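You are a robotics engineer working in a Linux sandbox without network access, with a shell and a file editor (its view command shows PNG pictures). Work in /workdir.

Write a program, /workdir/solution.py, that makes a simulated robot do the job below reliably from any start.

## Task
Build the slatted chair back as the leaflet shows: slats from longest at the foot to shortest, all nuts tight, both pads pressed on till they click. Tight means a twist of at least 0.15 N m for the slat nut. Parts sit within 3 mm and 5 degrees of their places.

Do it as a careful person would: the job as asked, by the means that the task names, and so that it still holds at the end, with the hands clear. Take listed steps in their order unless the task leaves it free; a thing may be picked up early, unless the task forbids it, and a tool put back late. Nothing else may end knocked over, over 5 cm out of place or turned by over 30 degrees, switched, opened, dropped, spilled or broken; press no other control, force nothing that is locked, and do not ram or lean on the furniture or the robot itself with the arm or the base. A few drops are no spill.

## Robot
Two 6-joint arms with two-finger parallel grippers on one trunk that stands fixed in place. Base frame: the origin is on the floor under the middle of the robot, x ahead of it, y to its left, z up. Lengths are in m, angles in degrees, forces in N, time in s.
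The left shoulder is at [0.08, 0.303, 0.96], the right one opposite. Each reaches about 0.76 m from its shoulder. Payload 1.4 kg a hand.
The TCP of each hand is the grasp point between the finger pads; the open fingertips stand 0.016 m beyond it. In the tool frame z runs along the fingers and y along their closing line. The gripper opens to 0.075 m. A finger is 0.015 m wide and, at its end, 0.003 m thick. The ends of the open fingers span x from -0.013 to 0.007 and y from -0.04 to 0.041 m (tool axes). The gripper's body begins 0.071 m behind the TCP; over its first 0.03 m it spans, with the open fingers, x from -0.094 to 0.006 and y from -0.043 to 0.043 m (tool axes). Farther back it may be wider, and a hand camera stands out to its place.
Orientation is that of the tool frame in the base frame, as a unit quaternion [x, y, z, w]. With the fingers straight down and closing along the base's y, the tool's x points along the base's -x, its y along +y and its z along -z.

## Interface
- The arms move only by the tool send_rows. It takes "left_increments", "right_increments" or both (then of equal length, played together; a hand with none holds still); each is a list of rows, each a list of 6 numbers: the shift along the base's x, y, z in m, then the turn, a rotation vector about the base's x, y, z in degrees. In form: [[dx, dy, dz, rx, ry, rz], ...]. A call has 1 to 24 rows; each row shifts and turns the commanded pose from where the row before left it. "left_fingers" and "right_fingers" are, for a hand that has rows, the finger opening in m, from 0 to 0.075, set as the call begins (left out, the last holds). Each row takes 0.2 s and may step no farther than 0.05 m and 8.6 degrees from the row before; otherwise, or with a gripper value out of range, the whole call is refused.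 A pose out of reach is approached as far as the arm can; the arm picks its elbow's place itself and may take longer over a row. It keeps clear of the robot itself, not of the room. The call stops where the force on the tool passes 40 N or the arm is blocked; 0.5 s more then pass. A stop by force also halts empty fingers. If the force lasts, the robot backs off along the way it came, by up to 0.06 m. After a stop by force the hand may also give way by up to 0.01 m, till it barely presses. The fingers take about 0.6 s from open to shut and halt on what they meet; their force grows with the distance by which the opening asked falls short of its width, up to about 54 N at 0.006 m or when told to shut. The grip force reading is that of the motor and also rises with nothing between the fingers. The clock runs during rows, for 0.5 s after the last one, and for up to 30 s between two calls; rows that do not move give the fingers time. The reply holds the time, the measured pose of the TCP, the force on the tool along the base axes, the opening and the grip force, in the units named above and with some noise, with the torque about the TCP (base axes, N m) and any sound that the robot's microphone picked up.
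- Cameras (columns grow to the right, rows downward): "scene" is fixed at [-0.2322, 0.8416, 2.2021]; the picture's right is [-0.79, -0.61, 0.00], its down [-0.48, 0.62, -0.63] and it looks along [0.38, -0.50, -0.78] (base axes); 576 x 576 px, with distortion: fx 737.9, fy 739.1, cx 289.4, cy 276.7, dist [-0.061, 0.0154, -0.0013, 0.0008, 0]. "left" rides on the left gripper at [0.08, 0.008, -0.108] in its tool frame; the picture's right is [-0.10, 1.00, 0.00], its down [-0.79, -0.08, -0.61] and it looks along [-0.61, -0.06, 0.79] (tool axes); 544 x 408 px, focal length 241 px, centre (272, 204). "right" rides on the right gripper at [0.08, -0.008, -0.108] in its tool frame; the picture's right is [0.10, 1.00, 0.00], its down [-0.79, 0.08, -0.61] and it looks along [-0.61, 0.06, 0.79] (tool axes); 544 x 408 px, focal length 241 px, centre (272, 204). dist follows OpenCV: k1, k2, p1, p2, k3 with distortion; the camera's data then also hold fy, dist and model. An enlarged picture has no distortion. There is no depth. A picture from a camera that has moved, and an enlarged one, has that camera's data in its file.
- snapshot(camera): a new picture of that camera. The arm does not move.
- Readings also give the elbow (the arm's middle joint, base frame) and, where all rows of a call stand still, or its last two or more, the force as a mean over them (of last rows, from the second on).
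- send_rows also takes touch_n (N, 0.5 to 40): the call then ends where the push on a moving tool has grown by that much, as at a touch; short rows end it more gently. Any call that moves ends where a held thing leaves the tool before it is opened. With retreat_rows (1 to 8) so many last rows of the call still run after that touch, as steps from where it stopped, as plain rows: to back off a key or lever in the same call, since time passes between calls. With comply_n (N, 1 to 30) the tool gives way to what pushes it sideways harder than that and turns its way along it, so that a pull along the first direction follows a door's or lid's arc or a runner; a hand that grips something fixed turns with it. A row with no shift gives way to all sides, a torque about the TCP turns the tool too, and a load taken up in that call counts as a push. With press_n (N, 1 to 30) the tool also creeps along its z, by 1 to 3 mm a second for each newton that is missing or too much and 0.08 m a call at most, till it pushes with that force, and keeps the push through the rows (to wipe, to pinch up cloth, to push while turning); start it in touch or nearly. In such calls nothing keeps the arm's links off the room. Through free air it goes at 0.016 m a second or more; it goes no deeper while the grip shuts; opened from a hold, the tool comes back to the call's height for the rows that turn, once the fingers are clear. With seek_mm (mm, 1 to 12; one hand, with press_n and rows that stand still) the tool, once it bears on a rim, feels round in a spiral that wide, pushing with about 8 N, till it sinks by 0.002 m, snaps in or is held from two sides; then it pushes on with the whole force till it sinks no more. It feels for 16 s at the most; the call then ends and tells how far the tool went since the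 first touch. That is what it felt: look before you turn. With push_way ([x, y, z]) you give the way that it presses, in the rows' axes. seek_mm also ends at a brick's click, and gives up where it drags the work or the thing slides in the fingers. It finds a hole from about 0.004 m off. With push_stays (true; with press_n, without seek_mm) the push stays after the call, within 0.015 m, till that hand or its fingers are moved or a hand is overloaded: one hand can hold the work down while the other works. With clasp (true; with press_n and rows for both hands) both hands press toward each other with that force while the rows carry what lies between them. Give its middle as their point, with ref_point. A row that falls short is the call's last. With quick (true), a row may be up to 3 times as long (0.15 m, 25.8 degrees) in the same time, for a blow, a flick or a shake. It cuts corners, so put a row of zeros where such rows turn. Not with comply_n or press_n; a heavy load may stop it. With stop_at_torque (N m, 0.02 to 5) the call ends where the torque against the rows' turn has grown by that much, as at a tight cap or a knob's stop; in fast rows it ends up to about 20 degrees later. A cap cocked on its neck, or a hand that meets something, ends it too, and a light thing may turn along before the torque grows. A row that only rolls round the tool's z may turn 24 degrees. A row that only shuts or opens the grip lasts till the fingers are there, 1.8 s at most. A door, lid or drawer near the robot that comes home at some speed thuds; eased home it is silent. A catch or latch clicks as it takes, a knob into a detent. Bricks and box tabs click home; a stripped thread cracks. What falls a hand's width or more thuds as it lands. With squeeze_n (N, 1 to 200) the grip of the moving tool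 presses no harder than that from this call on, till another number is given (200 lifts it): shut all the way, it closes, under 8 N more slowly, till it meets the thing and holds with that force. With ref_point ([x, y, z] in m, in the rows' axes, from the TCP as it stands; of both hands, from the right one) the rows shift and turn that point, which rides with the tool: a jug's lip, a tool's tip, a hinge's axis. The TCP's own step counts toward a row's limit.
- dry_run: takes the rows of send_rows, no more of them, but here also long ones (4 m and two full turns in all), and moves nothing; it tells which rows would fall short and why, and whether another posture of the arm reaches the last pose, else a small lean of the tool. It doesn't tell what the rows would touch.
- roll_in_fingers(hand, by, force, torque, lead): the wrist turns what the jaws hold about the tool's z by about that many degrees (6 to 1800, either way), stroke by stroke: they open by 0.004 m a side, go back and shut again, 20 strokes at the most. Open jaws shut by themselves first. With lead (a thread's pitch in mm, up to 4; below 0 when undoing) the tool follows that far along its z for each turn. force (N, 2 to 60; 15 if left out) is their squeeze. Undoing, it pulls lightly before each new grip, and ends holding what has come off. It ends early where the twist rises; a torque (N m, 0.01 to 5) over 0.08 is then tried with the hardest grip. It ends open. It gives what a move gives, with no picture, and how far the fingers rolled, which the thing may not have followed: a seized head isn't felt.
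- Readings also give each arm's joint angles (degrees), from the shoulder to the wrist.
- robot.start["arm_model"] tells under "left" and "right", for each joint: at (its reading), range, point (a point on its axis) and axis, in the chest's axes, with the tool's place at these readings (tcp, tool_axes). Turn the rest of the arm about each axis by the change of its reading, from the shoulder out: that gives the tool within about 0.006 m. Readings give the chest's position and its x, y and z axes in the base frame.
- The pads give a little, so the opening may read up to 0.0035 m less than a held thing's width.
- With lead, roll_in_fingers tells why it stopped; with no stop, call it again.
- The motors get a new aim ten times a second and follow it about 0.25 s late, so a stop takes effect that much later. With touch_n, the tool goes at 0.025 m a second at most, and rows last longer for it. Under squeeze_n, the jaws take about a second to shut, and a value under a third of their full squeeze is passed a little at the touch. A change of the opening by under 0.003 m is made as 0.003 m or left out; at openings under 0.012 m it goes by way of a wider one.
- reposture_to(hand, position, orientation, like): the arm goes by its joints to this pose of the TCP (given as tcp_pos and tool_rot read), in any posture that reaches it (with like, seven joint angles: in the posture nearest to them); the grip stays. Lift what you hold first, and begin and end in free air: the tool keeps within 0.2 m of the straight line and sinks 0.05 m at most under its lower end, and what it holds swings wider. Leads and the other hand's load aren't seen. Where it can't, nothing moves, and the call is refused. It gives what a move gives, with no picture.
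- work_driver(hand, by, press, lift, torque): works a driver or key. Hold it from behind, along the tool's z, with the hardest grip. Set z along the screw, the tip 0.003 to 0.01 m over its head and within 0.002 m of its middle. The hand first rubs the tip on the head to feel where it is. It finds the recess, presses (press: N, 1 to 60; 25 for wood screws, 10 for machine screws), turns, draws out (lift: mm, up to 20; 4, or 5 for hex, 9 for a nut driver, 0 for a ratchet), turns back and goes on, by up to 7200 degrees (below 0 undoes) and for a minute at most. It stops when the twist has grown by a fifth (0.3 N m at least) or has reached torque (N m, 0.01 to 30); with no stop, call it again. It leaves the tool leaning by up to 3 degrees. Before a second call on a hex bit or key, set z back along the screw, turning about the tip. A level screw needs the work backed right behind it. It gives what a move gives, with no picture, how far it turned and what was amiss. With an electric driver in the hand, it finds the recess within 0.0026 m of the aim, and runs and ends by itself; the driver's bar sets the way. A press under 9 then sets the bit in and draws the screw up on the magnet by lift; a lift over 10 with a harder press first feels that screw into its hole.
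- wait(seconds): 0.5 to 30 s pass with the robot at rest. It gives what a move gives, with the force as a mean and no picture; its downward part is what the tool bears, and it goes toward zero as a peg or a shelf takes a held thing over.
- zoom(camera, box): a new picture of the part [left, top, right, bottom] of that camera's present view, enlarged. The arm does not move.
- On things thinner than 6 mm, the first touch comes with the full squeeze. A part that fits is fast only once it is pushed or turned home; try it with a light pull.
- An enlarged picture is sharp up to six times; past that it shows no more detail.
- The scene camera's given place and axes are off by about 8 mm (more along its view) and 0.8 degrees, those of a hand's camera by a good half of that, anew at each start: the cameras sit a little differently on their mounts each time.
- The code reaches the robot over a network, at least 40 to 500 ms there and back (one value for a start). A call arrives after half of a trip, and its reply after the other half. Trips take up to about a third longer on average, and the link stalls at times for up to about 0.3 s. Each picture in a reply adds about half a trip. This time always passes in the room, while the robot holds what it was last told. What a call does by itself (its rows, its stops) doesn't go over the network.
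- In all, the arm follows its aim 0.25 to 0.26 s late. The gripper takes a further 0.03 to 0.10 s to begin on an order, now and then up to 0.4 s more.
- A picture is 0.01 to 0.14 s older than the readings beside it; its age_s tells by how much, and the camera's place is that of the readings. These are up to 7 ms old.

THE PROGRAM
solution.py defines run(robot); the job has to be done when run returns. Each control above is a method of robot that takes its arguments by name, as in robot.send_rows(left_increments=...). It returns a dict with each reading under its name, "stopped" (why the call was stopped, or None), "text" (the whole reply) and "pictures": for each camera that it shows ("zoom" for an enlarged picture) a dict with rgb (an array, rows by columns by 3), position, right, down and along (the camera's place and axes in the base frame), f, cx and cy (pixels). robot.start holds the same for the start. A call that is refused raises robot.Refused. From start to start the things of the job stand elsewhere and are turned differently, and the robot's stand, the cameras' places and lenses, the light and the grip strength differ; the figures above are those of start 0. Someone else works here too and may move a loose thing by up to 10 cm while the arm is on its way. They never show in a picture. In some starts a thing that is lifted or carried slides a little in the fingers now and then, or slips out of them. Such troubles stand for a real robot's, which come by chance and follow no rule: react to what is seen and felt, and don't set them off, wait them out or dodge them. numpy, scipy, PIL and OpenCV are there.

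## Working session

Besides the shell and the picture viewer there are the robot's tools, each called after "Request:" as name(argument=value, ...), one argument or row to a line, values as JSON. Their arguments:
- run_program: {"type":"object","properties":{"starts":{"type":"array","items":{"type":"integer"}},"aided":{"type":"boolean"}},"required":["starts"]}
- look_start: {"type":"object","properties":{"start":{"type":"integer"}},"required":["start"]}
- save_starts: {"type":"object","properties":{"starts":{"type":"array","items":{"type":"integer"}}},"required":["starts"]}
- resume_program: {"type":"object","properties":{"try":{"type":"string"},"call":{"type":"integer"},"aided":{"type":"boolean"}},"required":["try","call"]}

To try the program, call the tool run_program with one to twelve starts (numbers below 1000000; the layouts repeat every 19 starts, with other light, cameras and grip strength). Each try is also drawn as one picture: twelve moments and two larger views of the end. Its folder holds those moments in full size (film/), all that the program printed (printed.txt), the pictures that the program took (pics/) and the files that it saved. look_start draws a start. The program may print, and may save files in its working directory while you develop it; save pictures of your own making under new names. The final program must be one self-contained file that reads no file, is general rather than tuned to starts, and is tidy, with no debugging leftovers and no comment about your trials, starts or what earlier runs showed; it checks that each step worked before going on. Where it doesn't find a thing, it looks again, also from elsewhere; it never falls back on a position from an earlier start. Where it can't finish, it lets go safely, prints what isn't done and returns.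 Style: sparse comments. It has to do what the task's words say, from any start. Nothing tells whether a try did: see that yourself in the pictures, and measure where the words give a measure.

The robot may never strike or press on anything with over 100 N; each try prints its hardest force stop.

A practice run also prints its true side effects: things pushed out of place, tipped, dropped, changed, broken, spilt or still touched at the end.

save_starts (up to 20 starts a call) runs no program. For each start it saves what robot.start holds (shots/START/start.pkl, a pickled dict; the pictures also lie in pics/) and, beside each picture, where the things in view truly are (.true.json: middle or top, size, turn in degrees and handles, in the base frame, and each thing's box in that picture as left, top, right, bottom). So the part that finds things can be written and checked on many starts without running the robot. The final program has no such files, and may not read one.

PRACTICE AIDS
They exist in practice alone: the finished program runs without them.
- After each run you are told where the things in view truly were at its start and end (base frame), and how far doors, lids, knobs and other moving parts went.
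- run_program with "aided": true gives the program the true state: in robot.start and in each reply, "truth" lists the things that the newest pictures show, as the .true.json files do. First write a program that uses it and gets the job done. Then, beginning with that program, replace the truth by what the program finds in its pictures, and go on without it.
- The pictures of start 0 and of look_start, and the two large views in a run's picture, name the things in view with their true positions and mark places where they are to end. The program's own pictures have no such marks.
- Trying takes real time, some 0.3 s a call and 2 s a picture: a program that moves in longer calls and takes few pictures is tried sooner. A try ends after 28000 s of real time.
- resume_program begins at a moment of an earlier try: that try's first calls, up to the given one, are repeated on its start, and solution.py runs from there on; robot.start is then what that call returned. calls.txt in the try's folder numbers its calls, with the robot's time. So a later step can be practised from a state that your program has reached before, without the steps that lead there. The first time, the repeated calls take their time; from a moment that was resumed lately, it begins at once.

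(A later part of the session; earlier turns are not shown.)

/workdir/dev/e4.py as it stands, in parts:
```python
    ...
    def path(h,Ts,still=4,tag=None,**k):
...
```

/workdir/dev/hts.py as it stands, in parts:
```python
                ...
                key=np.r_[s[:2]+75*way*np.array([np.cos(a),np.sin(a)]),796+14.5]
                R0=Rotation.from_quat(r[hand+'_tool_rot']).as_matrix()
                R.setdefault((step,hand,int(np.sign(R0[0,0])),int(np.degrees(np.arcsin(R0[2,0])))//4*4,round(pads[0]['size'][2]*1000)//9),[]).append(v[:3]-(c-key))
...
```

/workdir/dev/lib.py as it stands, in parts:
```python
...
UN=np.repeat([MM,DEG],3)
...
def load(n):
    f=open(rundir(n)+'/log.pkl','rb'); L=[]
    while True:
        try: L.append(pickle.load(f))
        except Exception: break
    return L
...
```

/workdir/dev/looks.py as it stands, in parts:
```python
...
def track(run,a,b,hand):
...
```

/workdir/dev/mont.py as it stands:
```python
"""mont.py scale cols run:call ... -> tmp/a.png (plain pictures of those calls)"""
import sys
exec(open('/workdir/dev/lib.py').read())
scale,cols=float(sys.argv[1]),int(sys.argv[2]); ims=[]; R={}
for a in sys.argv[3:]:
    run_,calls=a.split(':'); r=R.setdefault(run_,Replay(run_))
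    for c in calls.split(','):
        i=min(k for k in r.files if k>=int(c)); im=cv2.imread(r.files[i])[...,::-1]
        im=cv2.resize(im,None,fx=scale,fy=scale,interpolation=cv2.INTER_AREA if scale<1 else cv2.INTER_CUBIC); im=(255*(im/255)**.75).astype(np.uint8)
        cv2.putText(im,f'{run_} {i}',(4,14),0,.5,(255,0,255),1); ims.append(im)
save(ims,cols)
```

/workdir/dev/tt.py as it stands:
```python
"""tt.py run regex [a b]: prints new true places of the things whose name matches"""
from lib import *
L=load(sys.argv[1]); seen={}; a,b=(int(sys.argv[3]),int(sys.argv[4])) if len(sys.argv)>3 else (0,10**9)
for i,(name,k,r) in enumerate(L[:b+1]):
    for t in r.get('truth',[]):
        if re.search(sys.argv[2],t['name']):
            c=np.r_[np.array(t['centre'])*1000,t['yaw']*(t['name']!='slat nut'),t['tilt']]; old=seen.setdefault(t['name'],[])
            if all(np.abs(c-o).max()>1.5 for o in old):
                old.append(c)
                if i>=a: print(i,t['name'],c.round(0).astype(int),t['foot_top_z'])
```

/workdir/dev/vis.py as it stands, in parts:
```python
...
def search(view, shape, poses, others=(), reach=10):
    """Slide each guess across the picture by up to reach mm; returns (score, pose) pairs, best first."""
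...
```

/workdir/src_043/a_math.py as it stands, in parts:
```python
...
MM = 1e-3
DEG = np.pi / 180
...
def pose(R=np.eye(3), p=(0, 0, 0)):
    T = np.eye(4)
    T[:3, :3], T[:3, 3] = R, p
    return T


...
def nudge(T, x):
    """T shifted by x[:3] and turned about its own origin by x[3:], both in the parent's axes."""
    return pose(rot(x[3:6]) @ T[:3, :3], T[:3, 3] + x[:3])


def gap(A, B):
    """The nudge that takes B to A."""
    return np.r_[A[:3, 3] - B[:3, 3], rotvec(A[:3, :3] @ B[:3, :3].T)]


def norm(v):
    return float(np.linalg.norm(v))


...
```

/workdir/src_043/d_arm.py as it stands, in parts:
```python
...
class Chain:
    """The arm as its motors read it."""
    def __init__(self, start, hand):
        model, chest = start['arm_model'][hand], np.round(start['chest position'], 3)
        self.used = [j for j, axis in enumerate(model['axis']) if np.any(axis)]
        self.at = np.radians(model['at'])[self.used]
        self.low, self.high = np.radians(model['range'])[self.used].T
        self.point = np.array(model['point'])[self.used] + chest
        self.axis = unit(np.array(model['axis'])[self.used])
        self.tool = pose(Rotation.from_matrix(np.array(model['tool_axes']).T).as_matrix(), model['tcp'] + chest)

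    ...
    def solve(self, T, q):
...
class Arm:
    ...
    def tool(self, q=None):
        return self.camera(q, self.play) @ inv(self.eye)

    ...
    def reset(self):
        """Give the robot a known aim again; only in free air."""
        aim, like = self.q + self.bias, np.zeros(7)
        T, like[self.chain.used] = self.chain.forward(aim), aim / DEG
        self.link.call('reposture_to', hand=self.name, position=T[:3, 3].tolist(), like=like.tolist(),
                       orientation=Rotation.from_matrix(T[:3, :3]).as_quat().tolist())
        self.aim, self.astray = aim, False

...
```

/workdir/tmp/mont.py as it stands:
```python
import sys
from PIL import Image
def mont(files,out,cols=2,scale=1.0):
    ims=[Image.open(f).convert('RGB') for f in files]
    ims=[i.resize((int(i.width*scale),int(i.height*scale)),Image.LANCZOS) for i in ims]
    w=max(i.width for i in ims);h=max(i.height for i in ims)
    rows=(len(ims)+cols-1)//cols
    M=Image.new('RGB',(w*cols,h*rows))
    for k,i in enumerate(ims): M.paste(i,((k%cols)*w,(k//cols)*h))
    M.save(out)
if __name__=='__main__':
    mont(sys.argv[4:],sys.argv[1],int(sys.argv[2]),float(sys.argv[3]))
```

View /workdir/tmp/a.png

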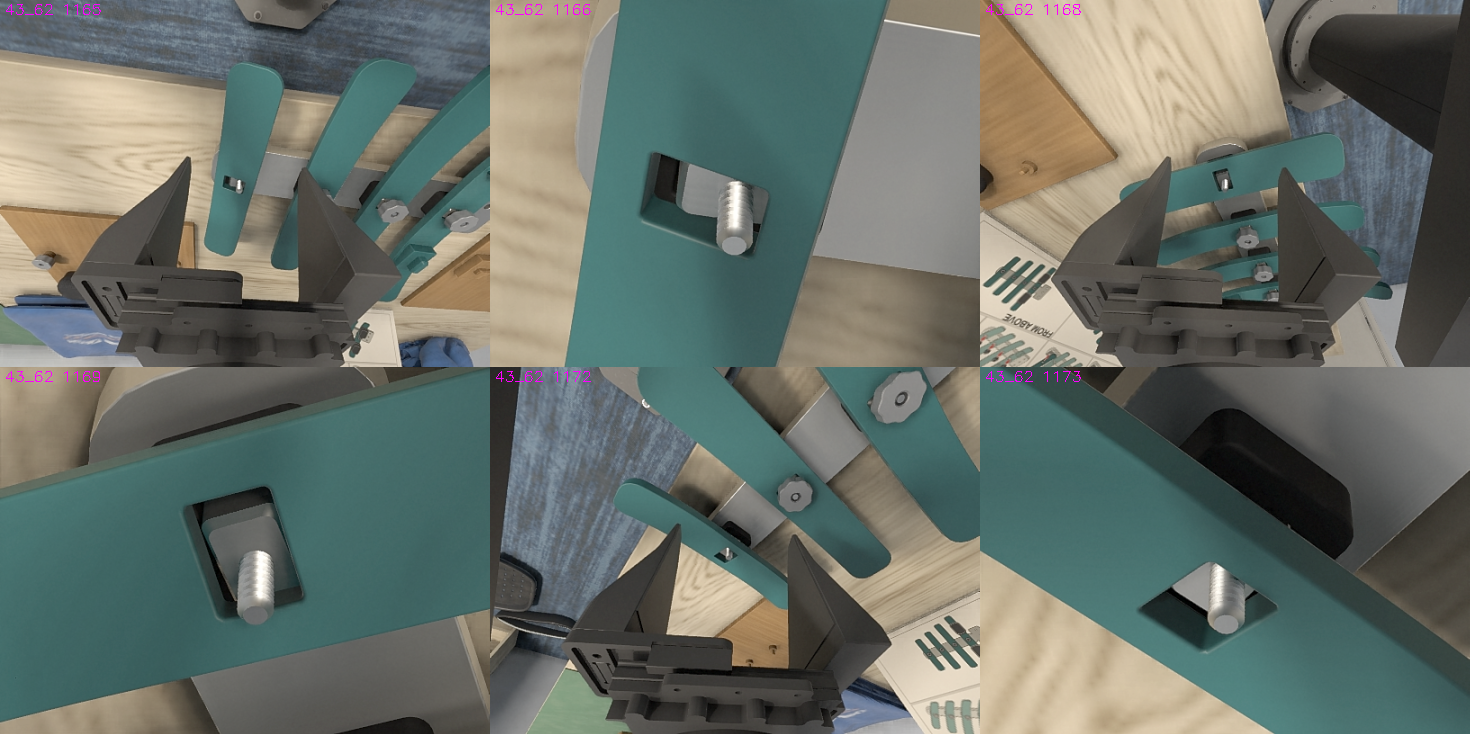

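```bash
cd /workdir/dev; python3 - <<'E' 2>&1 | cut -c1-300
from lib import *
L=load('43_62')
for i in list(range(1049,1058))+list(range(1102,1106)):
    name,k,r=L[i]
    h='left' if 'left_increments' in k else 'right'
    print(i,name,h,len(k.get(h+'_increments',[])),r.get('time'),[ (t['name'][:6],(np.array(t['centre'])*1000).round().astype(int).tolist(),t['yaw'],t['tilt']) for t in r.get('truth',[]) if t['name'].startswith(('short','backrest s'))], np.round(r.get(h+'_ft_force',0),1), re.findall('heard:.*',r['text']), r.get(h+'_tcp_pos'), r.get(h+'_joint angles'))
print(np.round(np.array(L[1053][1].get('right_increments',L[1053][1].get('left_increments')))*[1000,1000,1000,1,1,1],1)[:8])
E
cat > jumps3.py <<'E'
from lib import *
for d in sorted(glob.glob('../runs/0[34]*_start*')):
    run=os.path.basename(d); n,s=run.split('_start')
    if not os.path.exists(d+'/log.pkl') or int(n)<33: continue
    L=load(f'{int(n)}_{s}'); last={}
    for i,(name,k,r) in enumerate(L):
        tr={t['name']:t for t in r.get('truth',[])}
        for nm,t in tr.items():
            if not re.search('slat$',nm): continue
            c=np.r_[np.array(t['centre'])*1000,t['tilt']]
            if nm in last and k.get('quick') and (abs(c[2]-last[nm][2])>1.5 or abs(c[3]-last[nm][3])>2.5 or norm(c[:2]-last[nm][:2])>4): print(run,i,nm,last[nm],c,len(k.get('left_increments',k.get('right_increments'))))
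            last[nm]=c
E
timeout 500 python3 jumps3.py | cut -c1-140 | head -40
```

```text
1049 send_rows right 23 1503.1 [('backre', [339, 64, 764], -93.0, 0), ('short ', [330, -87, 776], -94.0, 0)] [0.9 1.6 0. ] [] [0.333, 0.002, 0.8069] [53.3, 33.9, 0.0, 101.4, 42.7, 88.8, -109.1]
1050 snapshot right 0 None [('backre', [339, 64, 764], -93.0, 0), ('short ', [330, -87, 776], -94.0, 0)] 0 [] None None
1051 send_rows right 6 1505.2 [('backre', [339, 64, 764], -93.0, 0), ('short ', [330, -87, 776], -94.0, 0)] [-0.1 -0.7  1.4] [] [0.3316, 0.0029, 0.7981] [53.5, 34.5, 0.0, 102.7, 40.3, 88.8, -109.6]
1052 send_rows right 5 1506.8 [('backre', [339, 64, 764], -93.0, 0), ('short ', [330, -87, 776], -94.0, 0)] [-1.9 -0.2 -0.2] [] [0.3316, 0.0017, 0.7961] [53.4, 34.8, 0.0, 102.7, 40.4, 88.9, -109.6]
1053 send_rows right 1 1508.4 [('backre', [339, 63, 764], -93.0, 0), ('short ', [331, -93, 780], -97.0, 15)] [-0.1 -0.6  1.2] [] [0.3326, 0.0026, 0.7961] [53.4, 34.9, 0.0, 102.7, 40.1, 88.9, -109.6]
1054 send_rows right 1 1509.4 [('backre', [339, 63, 764], -93.0, 0), ('short ', [331, -93, 780], -97.0, 15)] [-0.8 -1.5  0.6] [] [0.3323, 0.0031, 0.7957] [53.8, 36.7, 0.0, 99.5, 41.8, 89.0, -98.3]
1055 send_rows right 1 1510.2 [('backre', [339, 63, 764], -93.0, 0), ('short ', [331, -93, 780], -97.0, 15)] [-1.  -1.6  0.3] [] [0.3337, 0.0015, 0.7955] [53.6, 38.2, 0.0, 96.9, 42.9, 89.0, -87.1]
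1056 send_rows right 1 1511.0 [('backre', [339, 63, 764], -93.0, 0), ('short ', [331, -93, 780], -96.0, 15)] [-0.9 -1.4 -0.2] [] [0.3342, 0.0009, 0.7953] [53.3, 39.8, 0.0, 94.1, 44.0, 89.1, -75.5]
1057 send_rows right 1 1511.8 [('backre', [339, 63, 764], -93.0, 0), ('short ', [331, -93, 780], -96.0, 15)] [-0.8 -0.4  0. ] [] [0.3349, -0.0002, 0.7948] [52.4, 42.5, 0.0, 89.2, 46.4, 89.1, -57.4]
1102 send_rows right 1 1564.3 [('backre', [339, 63, 764], -93.0, 0), ('short ', [331, -93, 780], -96.0, 16)] [0.8 2.2 5.9] [] [0.334, -0.0035, 0.7948] [43.4, 44.8, 0.0, 85.2, 48.2, 89.0, 33.9]
1103 send_rows right 1 1565.1 [('backre', [339, 63, 764], -93.0, 0), ('short ', [331, -93, 780], -96.0, 16)] [0.  1.9 5.9] [] [0.3331, -0.0034, 0.7951] [41.9, 42.3, 0.0, 89.8, 45.9, 88.8, 52.4]
1104 send_rows right 1 1565.9 [('backre', [339, 63, 764], -93.0, 0), ('short ', [331, -93, 780], -95.0, 16)] [1.2 1.4 5.2] [] [0.3326, -0.0031, 0.7954] [41.0, 39.7, 0.0, 94.7, 43.6, 88.7, 71.5]
1105 send_rows right 1 1566.7 [('backre', [339, 63, 764], -93.0, 0), ('short ', [331, -93, 780], -95.0, 16)] [-0.2  1.3  5.9] [] [0.3321, -0.0024, 0.7957] [40.7, 36.9, 0.0, 99.6, 41.3, 88.6, 91.0]
[[0. 0. 0. 0. 0. 0.]]
034_start18 127 short slat [ 348. -152.  776.    0.] [ 351. -151.  783.   22.] 1
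034_start18 128 short slat [ 351. -151.  783.   22.] [ 348. -152.  779.    9.] 1
034_start18 129 short slat [ 348. -152.  779.    9.] [ 346. -152.  777.    4.] 1
034_start18 130 short slat [ 346. -152.  777.    4.] [ 347. -152.  776.    0.] 1
035_start0 572 extra long slat [341. -21. 792.   0.] [327. -22. 792.   1.] 15
035_start0 572 long slat [349. -98. 781.   0.] [339. -99. 781.   0.] 15
035_start0 572 medium slat [ 349. -179.  779.    0.] [ 343. -180.  779.    0.] 15
035_start1 519 extra long slat [325.  89. 785.   0.] [321.  90. 785.   3.] 22
035_start1 585 extra long slat [320.  90. 785.   0.] [321.  89. 786.   5.] 1
035_start1 586 extra long slat [321.  89. 786.   5.] [322.  89. 785.   0.] 1
035_start2 987 long slat [336.  72. 781.   0.] [338.  72. 782.   4.] 1
035_start2 988 long slat [338.  72. 782.   4.] [337.  72. 782.   1.] 1
043_start65 1208 medium slat [344. -73. 779.   0.] [339. -72. 779.   0.] 22
043_start65 1208 short slat [ 343. -153.  776.    0.] [ 337. -152.  776.    0.] 22
043_start75 572 long slat [348.   7. 781.   0.] [348.  51. 775.  99.] 22
```

```bash
cd /workdir/dev; cat > jumps3.py <<'E'
from lib import *
n_t=0
for d in sorted(glob.glob('../runs/0[34]*_start*')):
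    run=os.path.basename(d); n,s=run.split('_start')
    if not os.path.exists(d+'/log.pkl') or int(n)<31: continue
    L=load(f'{int(n)}_{s}'); last={}; cur=None; n_t+=len(L)>900
    for i,(name,k,r) in enumerate(L):
        if 'left_tcp_pos' in r: cur=np.array([r['left_tcp_pos'],r['right_tcp_pos']])*1000
        for t in r.get('truth',[]):
            nm=t['name']
            if not re.search('slat$',nm): continue
            c=np.r_[np.array(t['centre'])*1000,t['tilt']]
            if nm in last and (abs(c[2]-last[nm][2])>2.5 or abs(c[3]-last[nm][3])>4 or norm(c[:2]-last[nm][:2])>8) and np.abs(cur[:,1]-last[nm][1]).min()>55 and last[nm][2]<790: print(run,i,nm,last[nm],c,cur[np.argmin(np.abs(cur[:,1]-c[1]))].round(),list(k)[1:])
            last[nm]=c
print(n_t)
E
timeout 500 python3 jumps3.py | cut -c1-170 | head -50
```

```text
031_start10 1650 extra long slat [321.  -7. 785.   0.] [338. -10. 785.   0.] [330. -67. 798.] ['quick', 'stop_at_torque']
031_start10 1830 short slat [ 291. -252.  776.    0.] [ 283. -248.  776.    0.] [ 311. -181.  794.] ['quick', 'stop_at_torque']
031_start11 681 long slat [373.  73. 781.   0.] [384.  73. 781.   0.] [364.  11. 800.] ['quick', 'right_fingers']
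031_start11 681 short slat [374. -87. 776.   0.] [396. -87. 776.   0.] [364.  11. 800.] ['quick', 'right_fingers']
031_start16 1288 extra long slat [368. 147. 785.   0.] [367. 120. 785.   0.] [240. 583. 912.] []
031_start16 1288 long slat [366.  67. 781.   0.] [361.  40. 781.   0.] [240. 583. 912.] []
031_start16 1288 medium slat [365. -13. 779.   1.] [355. -40. 779.   0.] [ 222. -597.  864.] []
031_start16 1288 short slat [363. -93. 776.   0.] [ 348. -120.  776.    0.] [ 222. -597.  864.] []
031_start17 387 extra long slat [338.  52. 785.   0.] [338.  43. 788.  16.] [ 334. -185.  824.] []
031_start4 593 medium slat [328. -43. 779.   0.] [316. -40. 779.   0.] [316.  17. 807.] ['quick', 'stop_at_torque']
031_start4 593 short slat [ 328. -123.  776.    0.] [ 311. -120.  776.    0.] [316.  17. 807.] ['quick', 'stop_at_torque']
031_start4 1186 short slat [ 332. -143.  776.    0.] [ 340. -144.  776.    0.] [331. -53. 797.] ['quick', 'stop_at_torque']
033_start16 1297 long slat [345.  70. 781.   0.] [351.  69. 787.   8.] [468. 189. 791.] []
033_start16 1297 medium slat [346. -10. 779.   0.] [352. -10. 783.   8.] [468. 189. 791.] []
033_start16 1297 short slat [346. -90. 776.   0.] [351. -90. 780.   8.] [468. 189. 791.] []
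033_start16 1298 long slat [351.  69. 787.   8.] [364.  69. 794.  23.] [476. 189. 777.] []
033_start16 1298 medium slat [352. -10. 783.   8.] [363. -11. 789.  23.] [476. 189. 777.] []
033_start16 1298 short slat [351. -90. 780.   8.] [362. -91. 785.  23.] [476. 189. 777.] []
033_start16 1299 medium slat [363. -11. 789.  23.] [345. -10. 779.   0.] [467. 193. 759.] ['left_fingers']
033_start16 1299 short slat [362. -91. 785.  23.] [346. -90. 776.   0.] [467. 193. 759.] ['left_fingers']
033_start18 712 short slat [ 347. -152.  776.    0.] [ 346. -159.  781.   15.] [360.  22. 802.] ['stop_at_torque']
034_start18 127 short slat [ 348. -152.  776.    0.] [ 351. -151.  783.   22.] [348.  82. 797.] ['quick']
034_start18 128 short slat [ 351. -151.  783.   22.] [ 348. -152.  779.    9.] [347.  82. 796.] ['quick']
034_start18 129 short slat [ 348. -152.  779.    9.] [ 346. -152.  777.    4.] [347.  82. 796.] ['quick']
035_start0 379 extra long slat [352. -18. 785.   0.] [351. -28. 788.  17.] [ 356. -256.  821.] []
035_start0 572 long slat [349. -98. 781.   0.] [339. -99. 781.   0.] [360.  -5. 808.] ['quick', 'right_fingers']
035_start0 648 long slat [339. -99. 781.   0.] [268.   6. 781.   0.] [351. -35. 833.] []
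035_start0 648 medium slat [ 343. -180.  779.    0.] [283. -72. 779.   0.] [351. -35. 833.] []
035_start0 648 short slat [ 347. -259.  776.    0.] [ 297. -151.  776.    0.] [351. -35. 833.] []
035_start7 771 short slat [348. -41. 776.   0.] [345. -41. 781.  17.] [357. 113. 794.] ['squeeze_n', 'left_fingers']
035_start8 1514 long slat [347.   4. 781.   0.] [345.  23. 781.   0.] [422.  83. 821.] []
035_start8 1514 medium slat [345. -75. 779.   0.] [352. -57. 779.   0.] [422.  83. 821.] []
035_start8 1514 short slat [ 342. -155.  776.    0.] [ 358. -136.  776.    0.] [422.  83. 821.] []
043_start62 1053 short slat [330. -87. 776.   0.] [331. -93. 780.  15.] [333.   3. 796.] ['squeeze_n', 'right_fingers']
043_start75 572 long slat [348.   7. 781.   0.] [348.  51. 775.  99.] [349.  77. 809.] ['quick', 'left_fingers']
49
```

```bash
cd /workdir/dev; python3 - <<'E' 2>&1 | cut -c1-420
from lib import *
L=load('43_62')
for i in (26,28,30,31,32,33,34,35,36,37,38,39,40):
    name,k,r=L[i]; h='left'
    print(i,name,len(k.get(h+'_increments',[])),r.get(h+'_tcp_pos'), r.get(h+'_joint angles'),[x for x in r['text'].split('\n') if 'reach' in x])
L=load('43_58')
for i in (1847,1850):
    name,k,r=L[i]; h='right'
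    print(i,name,len(k.get(h+'_increments',[])),r.get(h+'_tcp_pos'), r.get(h+'_joint angles'),[x for x in r['text'].split('\n') if 'reach' in x])
c=Chain(L[0][2],'right'); print(c.low/DEG,c.high/DEG)
E
cd ..; for s in 59 64 65 74; do echo "#### $s"; grep -B5 -A0 "TROUBLE" <(grep -v "grip change\|spine change\|land from" runs/043_start$s/trace.txt) | cut -c1-170 | head -14; done
```

```text
26 snapshot 0 None None []
28 snapshot 0 None None []
30 send_rows 19 [0.2432, 0.2884, 0.8653] [6.0, -15.5, 0.0, 143.8, 41.1, 98.7, 23.3] ["left hand out of reach, approached as far as the arm can: row 10 (row 10: the arm would meet the robot's body; short by 0.017 m and 2.0 degrees)"]
31 send_rows 2 [0.2419, 0.2881, 0.8653] [6.1, -15.5, 0.0, 143.8, 41.4, 98.4, 22.6] []
32 reposture_to 0 [0.2419, 0.2883, 0.8655] [6.1, -15.5, 0.0, 143.8, 41.4, 98.5, 22.6] []
33 send_rows 0 [0.242, 0.2883, 0.8655] [6.1, -15.5, 0.0, 143.8, 41.4, 98.5, 22.6] []
34 send_rows 11 [0.2395, 0.3328, 0.8657] [-7.9, -13.5, 0.0, 142.2, 42.3, 96.6, 14.9] ["left hand out of reach, approached as far as the arm can: row 3 (row 3: the arm would meet the robot's body; short by 0.011 m and 1.0 degrees)"]
35 send_rows 2 [0.2403, 0.3317, 0.866] [-8.1, -13.5, 0.0, 142.2, 42.2, 95.9, 14.5] []
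36 reposture_to 0 [0.2405, 0.3318, 0.866] [-8.1, -13.5, 0.0, 142.2, 42.2, 95.9, 14.5] []
37 send_rows 0 [0.2406, 0.3319, 0.866] [-8.1, -13.5, 0.0, 142.2, 42.2, 95.9, 14.5] []
38 send_rows 9 [0.215, 0.5764, 0.8721] [-58.8, 23.6, 0.0, 101.1, 55.6, 90.9, -10.3] []
39 send_rows 0 [0.2129, 0.5716, 0.8732] [-58.8, 23.6, 0.0, 101.0, 57.0, 90.6, -10.5] []
40 send_rows 24 [0.4444, 0.0632, 0.9141] [30.8, 42.0, 0.0, 61.2, 67.3, 95.4, 30.2] []
1847 send_rows 23 [0.3986, 0.0886, 0.8534] [48.7, 71.0, 0.0, 20.7, 82.0, 100.8, 50.2] []
1850 send_rows 8 [0.4003, 0.0892, 0.8567] [48.6, 71.1, 0.0, 19.6, 82.4, 100.8, 50.2] ['right hand out of reach, approached as far as the arm can: row 1 (row 1: joint 4 at its end (1 is at the shoulder); short by 0.011 m and 1.0 degrees)']
[-148.  -88.    2.  -88.    2. -118.] [173. 118. 175.  88. 178. 118.]
#### 59
 219  427.3 pushed: miss [-0.63 -1.07 -0.39 -0.19  0.14  0.05] force [0.23 0.12 0.49]
 221  427.3 sight: part at [-0.74 -1.44  5.72 -0.35  0.23]
 226  435.0 landed    [-0.45 -0.88 -0.87 -0.24  0.07 -0.21] pulses 4 [-2.09 -2.73  1.68]
 229  440.0 pushed: miss [ 0.3  -0.29  7.25 -0.05 -0.05 -0.17] force [1.13 1.55 8.48]
 231  440.0 sight: part at [ 0.22 -0.29 -1.35  0.21  0.32]
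 231  440.0 TROUBLE in insert : the buffer does not go on
#### 64
  72  190.3 plan [ 279.02 -166.73  747.9 ] yaw 154.9 slope 0.5 cost 1.5 ('left', 'tool yaw -115 tilt 8 lean 0')
  77  209.3 recognise buffer 0.81 n 532 [ 283.24 -165.53  747.95] yaw 154.8 slope 0.3 moved [ 4.22  1.2   0.05  0.42 -0.31 -0.1 ]
  77  209.3 plan [ 283.24 -165.53  747.95] yaw 154.8 slope 0.3 cost 1.5 ('left', 'tool yaw -115 tilt 15 lean 0')
  79  215.4 pushed: miss [-0.28  1.85  2.93  0.31  0.18 -0.1 ] force [-0.66  0.77  0.57]
  81  218.8 landed    [-1.01  1.14  3.16  0.09  0.47 -0.16] pulses 1 [-0.21  0.35  0.27]
  87  231.6 TROUBLE in grasp : the fingers did not close on the buffer
--
1290 2292.2 plan [ 386.14 -185.35  755.42] yaw -5.5 slope 0.2 cost 0.2 ('right', 'tool yaw 40 tilt 0 lean -0')
1293 2298.0 recognise nut 0.79 n 314 [ 388.08 -185.51  755.68] yaw -5.7 slope 0.2 moved [ 1.93 -0.16  0.26  0.15 -0.01 -0.19]
1293 2298.0 plan [ 388.08 -185.51  755.68] yaw -5.7 slope 0.2 cost 0.0 ('right', 'tool yaw 39 tilt 0 lean -0')
1295 2304.1 pushed: miss [-1.13  1.23 11.73 -0.    0.02  0.02] force [-0.79  0.57  8.97]
1306 2321.0 landed    [ 2.56  1.13 11.84 -0.2  -0.63  0.06] pulses 10 [-1.42 -0.36  5.84]
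1307 2322.6 TROUBLE in grasp : the fingers do not get down beside the nut
#### 65
1520 2709.8 plan [ 587.03 -275.82  753.74] yaw 90.2 slope 0.8 cost 5.9 ('right', 'tool yaw 91 tilt 21 lean -4')
1523 2718.6 recognise pad 0.85 n 188 [ 583.61 -275.28  756.11] yaw 90.3 slope 0.4 moved [-3.43  0.54  2.37  0.63  0.74  0.1 ]
1523 2718.6 plan [ 583.61 -275.28  756.11] yaw 90.3 slope 0.4 cost 4.2 ('right', 'tool yaw 91 tilt 21 lean -6')
1525 2725.8 pushed: miss [14.75 -1.33 17.7  -0.05 -4.25  0.36] force [-1.95 -0.14  2.92]
1536 2743.6 landed    [20.11 -0.31 11.43  0.5  -5.97  0.5 ] pulses 10 [0.63 0.14 1.82]
1545 2759.0 TROUBLE in grasp : the fingers did not close on the pad
#### 74
1500 1930.6 plan [ 555.19 -315.79  757.81] yaw 89.4 slope 0.6 cost 1.6 ('right', 'tool yaw -91 tilt 15 lean 0')
1502 1934.8 pushed: miss [ 2.45 -0.64  2.55  0.2  -0.2   0.04] force [ 2.39 -0.07 -0.11]
1504 1937.6 landed    [ 3.38 -0.56  3.7   0.35  0.15 -0.02] pulses 1 [-1.56 -0.09  0.63]
1507 1941.7 grasp right miss [ 1.52 -0.71  1.04  0.36  0.77 -0.03] width 50.5
1508 1941.7    ! ['stopped in row 7 (right hand): the held thing left the tool; the commanded pose is now the measured one']
1508 1944.7 TROUBLE in go : the pad slipped out of the right hand
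```

```bash
cd /workdir/dev; sed -n '50,70p' looks.py; python3 - <<'E' 2>&1 | cut -c1-250 | head -70
from looks import *
print('58'); track('43_58',1844,1853,'right')
print('65'); track('43_65',1521,1530,'right')
print('68'); track('43_68',1566,1572,'right')
E
```

```text
            rows=k.get(hand+'_increments')
            if rows is not None:
                T=arm.chain.forward(arm.aim)
                for row in rows: T=nudge(T,np.array(row)*np.repeat([1,DEG],3))
                arm.aim=arm.chain.solve(T,arm.aim)
        if i>=a: yield i,name,k,job,arm
58
65
68
```

```bash
cd /workdir/dev; cat > t_aim.py <<'E'
from looks import *
run,a,b,hand=sys.argv[1],int(sys.argv[2]),int(sys.argv[3]),sys.argv[4]
L=load(run)
for i,name,k,job,arm in track(run,a,b,hand):
    if name=='send_rows' and hand+'_increments' in k:
        print(i,L[i][2]['time'],len(k[hand+'_increments']),'q',arm.q/DEG,'aim-q',None if arm.aim is None else (arm.aim-arm.q)/DEG,'F',arm.force.round(1),'tool',(arm.tool()[:3,3]/MM).round())
        if arm.aim is None: arm.aim=arm.q
E
python3 t_aim.py 43_58 1838 1856 right 2>&1 | cut -c1-230;python3 t_aim.py 43_65 1521 1530 right 2>&1 | cut -c1-230; python3 t_aim.py 43_68 1560 1582 right 2>&1 | cut -c1-230
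```

```text
1838 2720.3 6 q [-12.88  44.89  91.02  43.2  105.45  75.7 ] aim-q [-0.03  1.19  1.09 -1.21 -0.16 -0.01] F [-2.4 -0.5  1.8] tool [ 446. -396.  778.]
1839 2721.5 3 q [-12.86  44.9   91.02  43.2  105.45  75.71] aim-q [-0.04  1.18  1.1  -1.21 -0.16 -0.02] F [-2.3 -0.3  2. ] tool [ 446. -396.  778.]
1840 2722.7 3 q [-12.86  45.17  90.5   43.83 105.46  75.69] aim-q [-0.04  1.15  1.61 -1.83 -0.18 -0.  ] F [-2.9 -0.3  2.4] tool [ 446. -396.  778.]
1841 2723.9 3 q [-12.87  45.17  90.52  43.74 105.45  75.67] aim-q [-0.03  1.39  1.6  -1.75 -0.17  0.01] F [-2.9  0.   2.8] tool [ 446. -396.  778.]
1842 2725.2 3 q [-12.86  45.19  90.5   43.78 105.45  75.69] aim-q [-0.04  1.6   1.61 -1.79 -0.16 -0.  ] F [-3.2 -0.2  3.7] tool [ 446. -396.  778.]
1843 2726.8 2 q [-12.81  45.47  90.08  43.79 105.4   75.89] aim-q [-0.09  1.32  2.04 -1.79 -0.11 -0.2 ] F [-2.5 -0.1  3.1] tool [ 448. -396.  778.]
1844 2729.0 8 q [-12.61  38.91  81.4   59.76 105.39  76.01] aim-q [-0.2  -2.06  2.   -1.5  -0.21 -0.2 ] F [ 0.1 -0.  -1. ] tool [ 450. -395.  859.]
1847 2734.7 23 q [ 48.7   71.01  20.67  81.94 100.78  50.19] aim-q [ 0.24 -4.35 11.41 -6.38 -0.62 -0.3 ] F [-1.8 -2.  -0.2] tool [387.  86. 859.]
1850 2736.4 8 q [ 48.61  71.16  19.59  82.35 100.79  50.24] aim-q [  0.78  -8.02  18.2  -11.93   1.6    1.07] F [-1.6 -1.3 -0.7] tool [388.  87. 862.]
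1855 2741.0 8 q [ 49.24  65.4   34.39  73.29 101.65  50.76] aim-q [ 0.9  -6.41 11.03 -8.26  2.57  1.42] F [ 3.2  3.6 -0.4] tool [383.  85. 847.]
1521 2718.6 23 q [ -0.2   66.26  35.    74.11  67.42 -89.24] aim-q [-0.08  4.18 -6.95  4.01 -0.86 -1.43] F [-4.2 -0.2 -0.4] tool [ 575. -281.  843.]
1524 2723.2 6 q [ -0.18  65.48  45.71  64.8   67.   -89.29] aim-q [ 0.12  2.66 -2.17 -1.91 -0.52 -1.57] F [ 1.  -0.9  7.1] tool [ 568. -280.  803.]
1525 2725.8 8 q [ -0.18  66.36  46.    56.95  67.19 -90.41] aim-q [ 0.13  3.21 -1.64  2.22  0.4  -0.44] F [-2.  -0.1  2.9] tool [ 597. -280.  797.]
1526 2727.4 2 q [ -0.29  66.24  46.9   54.79  67.02 -90.36] aim-q [-0.18  0.27 -1.35  2.5   0.13 -0.5 ] F [4.3 0.1 0.9] tool [ 602. -280.  795.]
1527 2728.9 2 q [ -0.36  66.12  47.27  54.19  67.02 -90.45] aim-q [-0.11  0.4  -1.72  0.94 -0.03 -0.36] F [ 2.1  0.6 -0.4] tool [ 603. -280.  795.]
1528 2730.3 2 q [ -0.38  66.15  47.13  54.68  66.47 -90.42] aim-q [-0.09  0.37 -1.58 -0.14  0.5  -0.47] F [-1.8  0.1 -0.8] tool [ 602. -278.  795.]
1529 2731.8 2 q [ -0.35  66.12  45.99  55.08  66.41 -90.41] aim-q [-0.12  0.4  -0.44 -0.06  0.03 -0.46] F [-3.3  0.4 -0.3] tool [ 606. -278.  801.]
1530 2733.3 2 q [ -0.39  66.1   46.12  55.89  66.62 -90.41] aim-q [-0.08  0.41 -0.57 -0.47 -0.25 -0.45] F [-0.1 -0.9  0. ] tool [ 602. -278.  800.]
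1560 2044.7 12 q [ 35.7   29.12 100.6   45.77  88.42  36.06] aim-q [  -0.38   -1.64   -0.05    0.26    0.4  3240.61] F [ 1.8  1.7 -0.1] tool [304. -75. 848.]
1563 2048.9 15 q [  7.45 -16.01 111.32  59.25  91.4    7.98] aim-q [  -0.17   -0.25   -1.98    1.56    0.39 3239.59] F [-0.1  0.2 -0.6] tool [ 279. -265. 1023.]
1566 2057.8 23 q [ 4.77 69.03 29.42 73.83 88.45 95.61] aim-q [   0.26    1.54   -2.91    5.15   -0.24 3240.71] F [-4.1 -0.5 -0.6] tool [ 571. -208.  850.]
1573 2068.9 2 q [ 4.85 70.32 29.72 74.99 88.5  95.84] aim-q [   0.18    0.25   -3.2     4.     -0.29 3240.47] F [ 1.1 -0.   0.1] tool [ 562. -209.  837.]
1574 2070.9 7 q [ 4.56 68.03 32.69 75.99 88.48 95.64] aim-q [  -0.06   -1.42   -0.85    0.62   -0.37 3239.63] F [ 4.2  0.6 -0.2] tool [ 552. -212.  843.]
1575 2076.1 23 q [  7.41 -15.97 111.28  59.17  91.21   7.94] aim-q [   0.38   -0.3    -0.41    1.62    0.55 3239.51] F [ 1.1 -0.2  1.1] tool [ 280. -266. 1023.]
1578 2085.4 23 q [ -0.82  67.02  32.6   75.29  80.19 -90.7 ] aim-q [  -0.46    2.98   -5.74    3.52   -0.62 3239.42] F [-4.2  0.3 -0.4] tool [ 559. -323.  849.]
```

```bash
cd /workdir/dev; cat > t_drift.py <<'E'
from lib import *
for run in sys.argv[1:]:
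    L=load(run); out={}
    for hand in('right',):
        c=Chain(L[0][2],hand); C=None; acc=[]; s=''
        for i,(name,k,r) in enumerate(L):
            if hand+'_tcp_pos' not in r: continue
            M=pose(Rotation.from_quat(r[hand+'_tool_rot']).as_matrix(),r[hand+'_tcp_pos'])
            if name=='reposture_to' and k['hand']==hand: C=pose(Rotation.from_quat(k['orientation']).as_matrix(),k['position']); s+=f' |R{i}| '
            rows=k.get(hand+'_increments')
            if C is not None and rows is not None:
                for row in rows: C=nudge(C,np.array(row)*np.repeat([1,DEG],3))
                if r['stopped'] or 'out of reach' in r['text']: s+=f' |S{i}| '
                q=np.array(r[hand+'_joint angles'])
                if len(rows)>7 and not np.any(rows[-3:]) and M[2,3]>.83 and not k.get('quick') and q[3]>55: acc.append(gap(C,M)/UN)
                if len(acc)==8: s+=f' {i}:'+str(np.mean(acc,0).round(1)).replace('  ',' '); acc=[]
        print(run,hand,s)
E
python3 t_drift.py 43_58 43_65 43_68 43_74 43_59 | fold -w 230 | head -40
```

```text
43_58 right  |R3|  45:[ 0.7 0.4 -0.6 -0. -0.4 -0.1] 114:[ 1.3 0.8 2.7 0.4 -0.4 -0.2] 179:[-0.2 0.2 2.6 0.3 -0.3 -0.1] 273:[-0.1 0.5 0.5 0.1 -0.3 0. ] 403:[-0.3 -0.3 1.7 0.1 -0.4 0.1] 633:[-0.2 1.  4.7 0.4 -0.6 0.1] 914:[-0.3 2.1 2
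.8 0.6 -0.7 0.2] 1207:[-0.9 2.2 2.6 1. -0.7 0.3] 1462:[-1.5 1.4 0.6 0.7 -0.6 0.3] 1824:[-1.3 0.4 -1.1 0.7 -0.5 0.3] |S1850|  |R1852|  1923:[ 0.5 -0.5 2.9 0. -1.  0.1]
43_65 right  |R3|  50:[ 0.1 1.3 -0.4 0.1 -0.4 0. ] 119:[ 1.1 0.2 4.3 0.4 -0.6 -0. ] 195:[ 1.9 -0.8 3.6 0.1 -0.5 -0.1] 253:[ 1.8 -1.7 3.9 0. -0.7 0.1] 689:[ 1.3 -1.3 7.  0.3 -0.5 -0.1] 964:[ 1.9 -2.1 7.2 0.5 -0.8 0.2] 1002:[ 0.7 -1
.3 3.  0.2 -0.2 0.4] 1246:[ 3.5 -0.1 6.  0.5 -0.8 0.2] 1549:[ 2.9 -0.3 4.9 0.2 -0.7 0.5] 1660:[ 4.3 0.6 5.4 0.7 -0.6 0.4]
43_68 right  |R3|  54:[-0.4 1.  1.9 0.3 -0.3 0.3] 121:[ 1.8 -0.2 2.7 -0.1 -0.5 -0. ] 184:[ 2.3 1.3 5.9 0.4 -0.7 -0.1] 381:[ 3.1 1.8 5.2 0.4 -0.7 0.4] 647:[ 0.9 0.9 9.  0.6 -0.5 0.2] 933:[ 1.9 0.4 8.5 0.9 -0.8 0.1] 1264:[ 2. -0.6 7
.5 0.4 -0.6 -0. ] 1303:[ 2.5 0.1 7.4 0.5 -0.5 0.1] 1615:[ 1.4 -0.2 6.  0. -0.2 -0. ] 1692:[ 1.8 -0.3 5.3 0.1 -0.5 0.1] 1811:[-0.5 -1.3 3.9 -0.1 0.5 0.1] 1890:[-1.5 -0.2 3.7 -0.  0.3 0. ] 1977:[ 2.5 1.4 4.8 0. -0.3 0.2] 2010:[2. 0.
8 3.1 0.2 0.1 0.2] 2099:[ 1.7 -0.  4.3 -0. -0.2 -0.1]
43_74 right  |R3|  45:[ 1.1 1.3 -1.7 0.1 -0.  0. ] 69:[ 2.4 -0.1 0.1 0.1 -0.4 -0.2] 149:[ 2. -1.  4.  0.2 -0.5 -0.3] 214:[ 1.9 -1.3 3.1 -0. -0.6 -0. ] 435:[ 0.7 0.1 3.9 0.6 -0.6 0.3] 749:[ 1.5 0.6 4.2 0.8 -0.6 -0. ] 1020:[ 0.7 1.5
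 1.8 0.5 -0.4 -0.2] 1246:[-0.6 1.2 2.3 0.3 -0.6 -0.2] 1289:[-1. -0.7 3.5 0.4 -0.7 -0.1] |S1508|  |R1512|  1590:[ 0.6 0.1 3.5 0.4 -0.7 0.1]
43_59 right  |R3|  56:[ 0.4 0.4 -1.2 -0.1 0.2 -0.2] 92:[ 1.4 2.  1.2 0.2 -0.7 0.2] 344:[ 1.9 1.6 3.4 0.1 -0.2 -0.2] 449:[ 0.8 1.  5.4 0.1 -0.6 -0. ] 649:[ 2.2 -0.1 5.3 0.2 -0.7 0.1] 1183:[ 1.4 1.1 8.7 0.5 -0.7 -0.2] 1444:[ 3.3 0.5
 6.4 0.6 -0.9 0.2] 1714:[ 2.3 0.3 4.7 0.5 -0.7 0.1] 1838:[ 1.7 -0.  3.1 -0.2 -0.4 0.1]
```

```bash
cd /workdir/dev; cat > t_elbow.py <<'E'
from lib import *
rows_=[]
for d in sorted(glob.glob('../runs/04[03]_start*')):
    n,s=os.path.basename(d).split('_start'); run=f'{int(n)}_{s}'; L=load(run)
    for hand in('right','left'):
        c=Chain(L[0][2],hand); C=None
        for i,(name,k,r) in enumerate(L):
            if hand+'_tcp_pos' not in r: continue
            M=pose(Rotation.from_quat(r[hand+'_tool_rot']).as_matrix(),r[hand+'_tcp_pos'])
            q=np.radians(r[hand+'_joint angles'])[c.used]
            if name=='reposture_to' and k['hand']==hand: C=pose(Rotation.from_quat(k['orientation']).as_matrix(),k['position'])
            rows=k.get(hand+'_increments')
            if C is not None and rows is not None:
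                path=[]
                for row in rows: C=nudge(C,np.array(row)*np.repeat([1,DEG],3)); path.append(C)
                if r['stopped'] or 'out of reach' in r['text']: C=None; continue
                if len(rows)>5 and not np.any(rows[-3:]) and M[2,3]>.81 and not k.get('quick') and q[2]<75*DEG:
                    a=c.solve(C,q+[0,0,.1,0,0,0])
                    if a is None: print('none',run,i); continue
                    lo=min(x[2] for P in path for x in [c.solve(P,a)] if x is not None) if a[2]<45*DEG else a[2]
                    rows_.append((run,i,hand,a[2]/DEG,lo/DEG,(a-q)/DEG,gap(C,M)/UN,len(rows)))
for lo in range(20,75,5):
    s=[r for r in rows_ if lo<=r[3]<lo+5]
    if s: print(lo,len(s),'mean',np.mean([r[5] for r in s],0),'sd',np.std([r[5] for r in s],0))
for r in sorted(rows_,key=lambda r:r[3])[:45]: print(r[0],r[1],r[2],'%.0f %.0f'%r[3:5],r[5].round(1),r[6].round(0),r[7])
E
python3 t_elbow.py | cut -c1-150
```

```text
25 29 mean [-0.11  1.29 -2.21  1.47 -0.07 -0.21] sd [0.25 1.73 3.1  1.84 0.54 0.58]
30 65 mean [-0.02  0.84 -1.27  0.75  0.03 -0.09] sd [0.24 1.63 2.57 1.47 0.58 0.51]
35 91 mean [ 0.04  0.59 -0.92  0.55  0.2   0.04] sd [0.24 1.44 1.46 0.8  0.52 0.53]
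40 137 mean [ 0.01  0.32 -0.66  0.36  0.1  -0.08] sd [0.26 1.29 1.25 0.84 0.53 0.54]
45 151 mean [ 0.04  0.37 -0.79  0.38  0.09 -0.04] sd [0.26 1.45 1.24 0.83 0.54 0.52]
50 151 mean [-0.    0.45 -0.53  0.24  0.13 -0.01] sd [0.25 1.36 1.16 0.77 0.51 0.53]
55 176 mean [-0.02  0.39 -0.72  0.37  0.09 -0.04] sd [0.26 1.38 1.22 0.81 0.54 0.54]
60 146 mean [-0.04  0.21 -0.34  0.16  0.16  0.09] sd [0.27 1.38 1.05 0.72 0.52 0.54]
65 167 mean [-0.02  0.1  -0.5   0.28  0.17  0.11] sd [0.25 1.32 1.02 0.75 0.51 0.52]
70 164 mean [-0.04  0.16 -0.4   0.16  0.12  0.04] sd [0.27 1.25 0.8  0.61 0.51 0.56]
43_73 1507 right 26 26 [-0.3  1.7 -5.9  3.5  0.1 -0.5] [ 4. -2. 11.  0. -1.  0.] 9
43_68 1566 right 26 26 [ 0.2  1.6 -2.9  5.2 -0.3  0.7] [-14.   2.  -2.  -0.   4.  -0.] 23
43_68 1578 right 27 27 [-0.5  3.  -5.8  3.5 -0.6 -0.6] [ 1. -2. -1.  1.  1.  0.] 23
43_62 1714 right 27 27 [-0.4  1.  -0.6  0.1  0.1 -0.3] [ 0. -4. -6. -0.  1. -0.] 9
40_44 1356 right 27 27 [-0.1  1.8 -2.1  1.2 -0.2 -0.6] [-0. -0. -7.  0.  1.  0.] 9
43_68 1938 left 27 27 [ 0.1 -1.9  5.5 -2.6 -0.  -0.3] [-3. -4. -9. -1.  1. -0.] 7
40_44 89 right 27 27 [ 0.1 -0.1  1.3 -0.8 -0.8 -0.6] [-3.  1. -5.  0.  1.  1.] 13
43_74 1587 right 27 27 [ 0.1  1.6 -1.3  0.7  0.  -0.1] [-1.  1. -9.  0.  1.  0.] 11
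43_65 1614 right 27 27 [-0.4  3.8 -6.1  3.6  0.5 -0.9] [ 0. -5. -5. -0.  1.  0.] 23
40_48 1477 right 28 28 [ 0.1  1.9 -1.7  0.9 -0.3 -0.3] [-2.  0. -8. -1.  1.  0.] 9
43_74 1520 right 28 28 [-0.3  1.1 -1.1  0.4  0.6  0.7] [ 0. -5. -5. -1.  0. -1.] 16
40_52 90 right 28 28 [ 0.1  1.3 -1.2  1.2 -0.9 -0.6] [-4. -1. -7. -1.  1.  1.] 13
43_65 1621 right 28 28 [-0.1 -0.3 -4.1  2.4 -0.1  0.1] [ 5. -0. 21. -0. -2. -0.] 10
43_65 1521 right 28 28 [-0.1  4.1 -7.   4.  -0.8 -1.5] [ 2.  2. -6.  1.  1.  1.] 23
43_61 1582 right 28 28 [-0.4  2.9 -4.   2.3 -0.8 -1. ] [ 2. -2. -9. -1.  1.  1.] 8
40_41 1540 right 29 29 [ 0.2 -1.4  0.2  0.1  0.1  0.4] [ 2.  2. 13. -0. -1. -0.] 8
43_68 1699 right 29 29 [-0.5  1.5 -2.5  2.   0.5  0.7] [-1. -7. -2. -1.  1. -1.] 16
43_74 1532 right 29 29 [ 0.  -0.9 -1.4  0.8 -0.   0.1] [ 3.  1. 14.  0. -1.  0.] 8
43_61 1579 right 29 29 [-0.3  2.3 -3.3  1.5 -0.6 -1. ] [ 3. -1. -6. -0.  0.  1.] 13
43_73 1585 right 29 29 [-0.2  2.6 -4.3  2.7  0.  -0.1] [ 0. -2. -3.  0.  1. -0.] 11
40_52 1652 right 29 29 [ 0.4  3.  -4.4  2.3  0.9  0.3] [ 1.  1. -6. -1.  0. -0.] 19
43_68 1828 right 29 29 [-0.   1.3 -1.9  1.3  0.2 -0.4] [-1. -1. -3. -0.  1.  0.] 7
43_74 1498 right 29 29 [ 0.1 -1.9  5.2 -2.5  1.   0.7] [-5. -1. -6. -1.  1. -1.] 24
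40_52 1703 right 29 29 [-0.3  2.8 -4.1  2.1 -0.8 -0.5] [ 1.  0. -7. -1.  1.  0.] 7
40_44 1421 right 29 29 [-0.4  2.  -3.6  2.2 -0.8 -0.8] [ 0. -1. -2.  1.  1.  1.] 23
40_41 1471 right 29 29 [ 0.1 -2.6  1.7 -0.5  0.1 -0. ] [ 1.  0. 15. -0. -1.  0.] 8
40_52 1701 right 30 30 [-0.1  2.6 -5.4  2.9 -0.3 -0.3] [ 1.  2.  1. -0.  0.  0.] 9
43_74 400 right 30 30 [ 0.  -0.1  1.9 -1.2  0.4 -0.6] [ 0. -3. -8. -1.  0.  0.] 15
43_68 1784 right 30 30 [-0.5  2.7 -5.3  3.2  0.7  0.8] [ 2. -6.  0. -1.  0. -1.] 23
43_62 1707 right 30 30 [-0.4  2.  -2.2  0.9  0.8  0.5] [ 0. -7. -7. -1.  1. -1.] 23
43_70 372 left 30 30 [ 0.2  3.  -4.9  2.6  0.8  0.5] [ 2. -2. -4.  1. -0.  0.] 22
43_70 1576 right 30 30 [-0.2  4.7 -6.5  3.5 -0.2  0.5] [  2.   1. -10.  -1.   1.  -1.] 8
40_41 1462 right 30 30 [ 0.3  0.6  0.6 -0.1 -0.2 -0.7] [-2.  4. -8.  0.  1.  1.] 24
40_41 1530 right 30 30 [ 0.3  0.2  1.7 -0.5  0.6 -0.8] [-3.  2. -9. -0.  1.  1.] 23
40_44 1348 right 30 30 [-0.3  1.8 -3.   1.8 -1.2 -0.7] [ 1.  1. -3.  1.  0.  1.] 23
40_44 117 right 31 31 [-0.1 -1.9 -0.3  0.5  0.4 -0.5] [ 3.  2. 18.  1. -1.  0.] 10
40_44 865 right 31 31 [-0.2 -0.6 -2.5  1.7 -0.  -0.2] [ 4. -2. 16. -0. -1. -0.] 8
40_38 1567 right 31 31 [-0.4 -0.3 -1.5  1.1  0.  -0.6] [-1. -5.  9. -0. -1.  0.] 10
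43_65 1552 right 31 31 [ 0.2  1.6 -2.2  1.4  0.8 -0.1] [-1. -0. -5. -1.  1.  0.] 22
43_62 1631 right 31 31 [ 0.1  1.5 -1.2  0.5 -0.4  0.5] [-0.  2. -7.  0.  1. -0.] 23
40_52 1661 right 31 31 [ 0.  -0.8 -2.7  1.5  0.3 -0.2] [ 5.  1. 20.  0. -2.  0.] 10
43_64 75 left 31 31 [ 0.1  0.5  1.  -0.4 -0.8 -0.7] [-3.  1. -9.  1.  1. -1.] 20
43_59 1815 right 31 31 [-0.1  1.9 -2.9  1.6  0.2 -0.1] [ 0. -1. -4. -0.  1. -0.] 11
40_44 1427 right 31 31 [-0.1 -1.5 -0.1  0.2 -0.5  0.3] [ 2.  0. 14.  1. -1. -0.] 8
43_59 1737 right 31 31 [ 0.  -3.1  3.1 -1.7  0.   0.1] [ 2.  1. 15.  0. -2. -0.] 8
```

```bash
cd /workdir/dev; python3 - <<'E' 2>&1 | cut -c1-220
from lib import *
L=load('43_65')
for t in L[0][2]['truth']: print(t['name'],t['centre'],t.get('size'),t.get('yaw'),t.get('foot_top_z'))
E
python3 mont.py 1 2 43_65:1519,1522,1548,1553; python3 tt.py 43_65 'pad|board' 1500 1600
```

```text
backrest spine [0.466, -0.001, 0.764] [0.363, 0.1, 0.049] -90.0 [0.74, 0.789]
rubber buffer [0.384, -0.369, 0.746] [0.036, 0.032, 0.012] -140.0 [0.74, 0.752]
extra long slat [0.466, 0.234, 0.778] [0.04, 0.32, 0.033] -90.0 [0.761, 0.794]
rubber buffer [0.387, -0.224, 0.746] [0.036, 0.032, 0.012] -52.0 [0.74, 0.752]
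long slat [0.466, 0.444, 0.774] [0.04, 0.284, 0.027] -90.0 [0.761, 0.788]
rubber buffer [0.367, -0.302, 0.746] [0.036, 0.032, 0.012] 42.0 [0.74, 0.752]
medium slat [0.466, 0.374, 0.772] [0.04, 0.248, 0.021] -90.0 [0.761, 0.782]
rubber buffer [0.405, -0.436, 0.746] [0.036, 0.032, 0.012] 47.0 [0.74, 0.752]
short slat [0.466, 0.304, 0.769] [0.04, 0.212, 0.017] -90.0 [0.761, 0.778]
slat nut [0.529, -0.24, 0.762] [0.026, 0.026, 0.014] -90.0 [0.755, 0.769]
slat nut [0.529, -0.304, 0.762] [0.026, 0.026, 0.014] -90.0 [0.755, 0.769]
slat nut [0.529, -0.368, 0.762] [0.026, 0.026, 0.014] -90.0 [0.755, 0.769]
slat nut [0.529, -0.432, 0.762] [0.026, 0.026, 0.014] -90.0 [0.755, 0.769]
lumbar pad [0.603, -0.276, 0.763] [0.052, 0.074, 0.029] 0.0 [0.749, 0.778]
lumbar pad [0.603, -0.396, 0.763] [0.052, 0.074, 0.029] 0.0 [0.749, 0.778]
slat board [0.466, 0.339, 0.753] [0.256, 0.33, 0.027] -90.0 [0.74, 0.767]
1524 lumbar pad [ 612 -275  764    1    0] [0.749, 0.778]
1525 lumbar pad [ 638 -275  770    3   30] [0.743, 0.796]
1526 lumbar pad [ 641 -275  770    3   37] [0.742, 0.798]
1527 lumbar pad [ 636 -275  763    4    0] [0.749, 0.778]
1536 lumbar pad [ 637 -275  764    3    5] [0.747, 0.781]
1538 lumbar pad [ 639 -275  765    3   11] [0.745, 0.785]
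1540 lumbar pad [ 642 -275  766    4   26] [0.741, 0.791]
1544 lumbar pad [ 633 -274  769    0   48] [0.739, 0.799]
1544 lumbar pad [ 595 -398  763    4    0] [0.749, 0.778]
1544 buffer board [ 529 -342  751  -86    0] [0.74, 0.763]
1545 lumbar pad [ 629 -275  767    3   38] [0.739, 0.794]
1545 buffer board [ 527 -344  751  -85    0] [0.74, 0.763]
1547 lumbar pad [ 629 -275  766    3   36] [0.739, 0.794]
1548 lumbar pad [ 621 -276  763    4    0] [0.749, 0.778]
1568 lumbar pad [ 616 -276  837    4    1] [0.822, 0.851]
1571 lumbar pad [416  86 844  88   2] [0.828, 0.86]
1574 lumbar pad [415  82 827  90   2] [0.812, 0.843]
1575 lumbar pad [417  84 823  90   1] [0.808, 0.838]
1576 lumbar pad [419  85 815  90   0] [0.8, 0.83]
1579 lumbar pad [418  88 815  91   1] [0.8, 0.831]
1581 lumbar pad [420  90 816  91   1] [0.801, 0.831]
1582 lumbar pad [419  88 810  91   1] [0.795, 0.826]
1583 lumbar pad [419  87 804  90   1] [0.789, 0.819]
```

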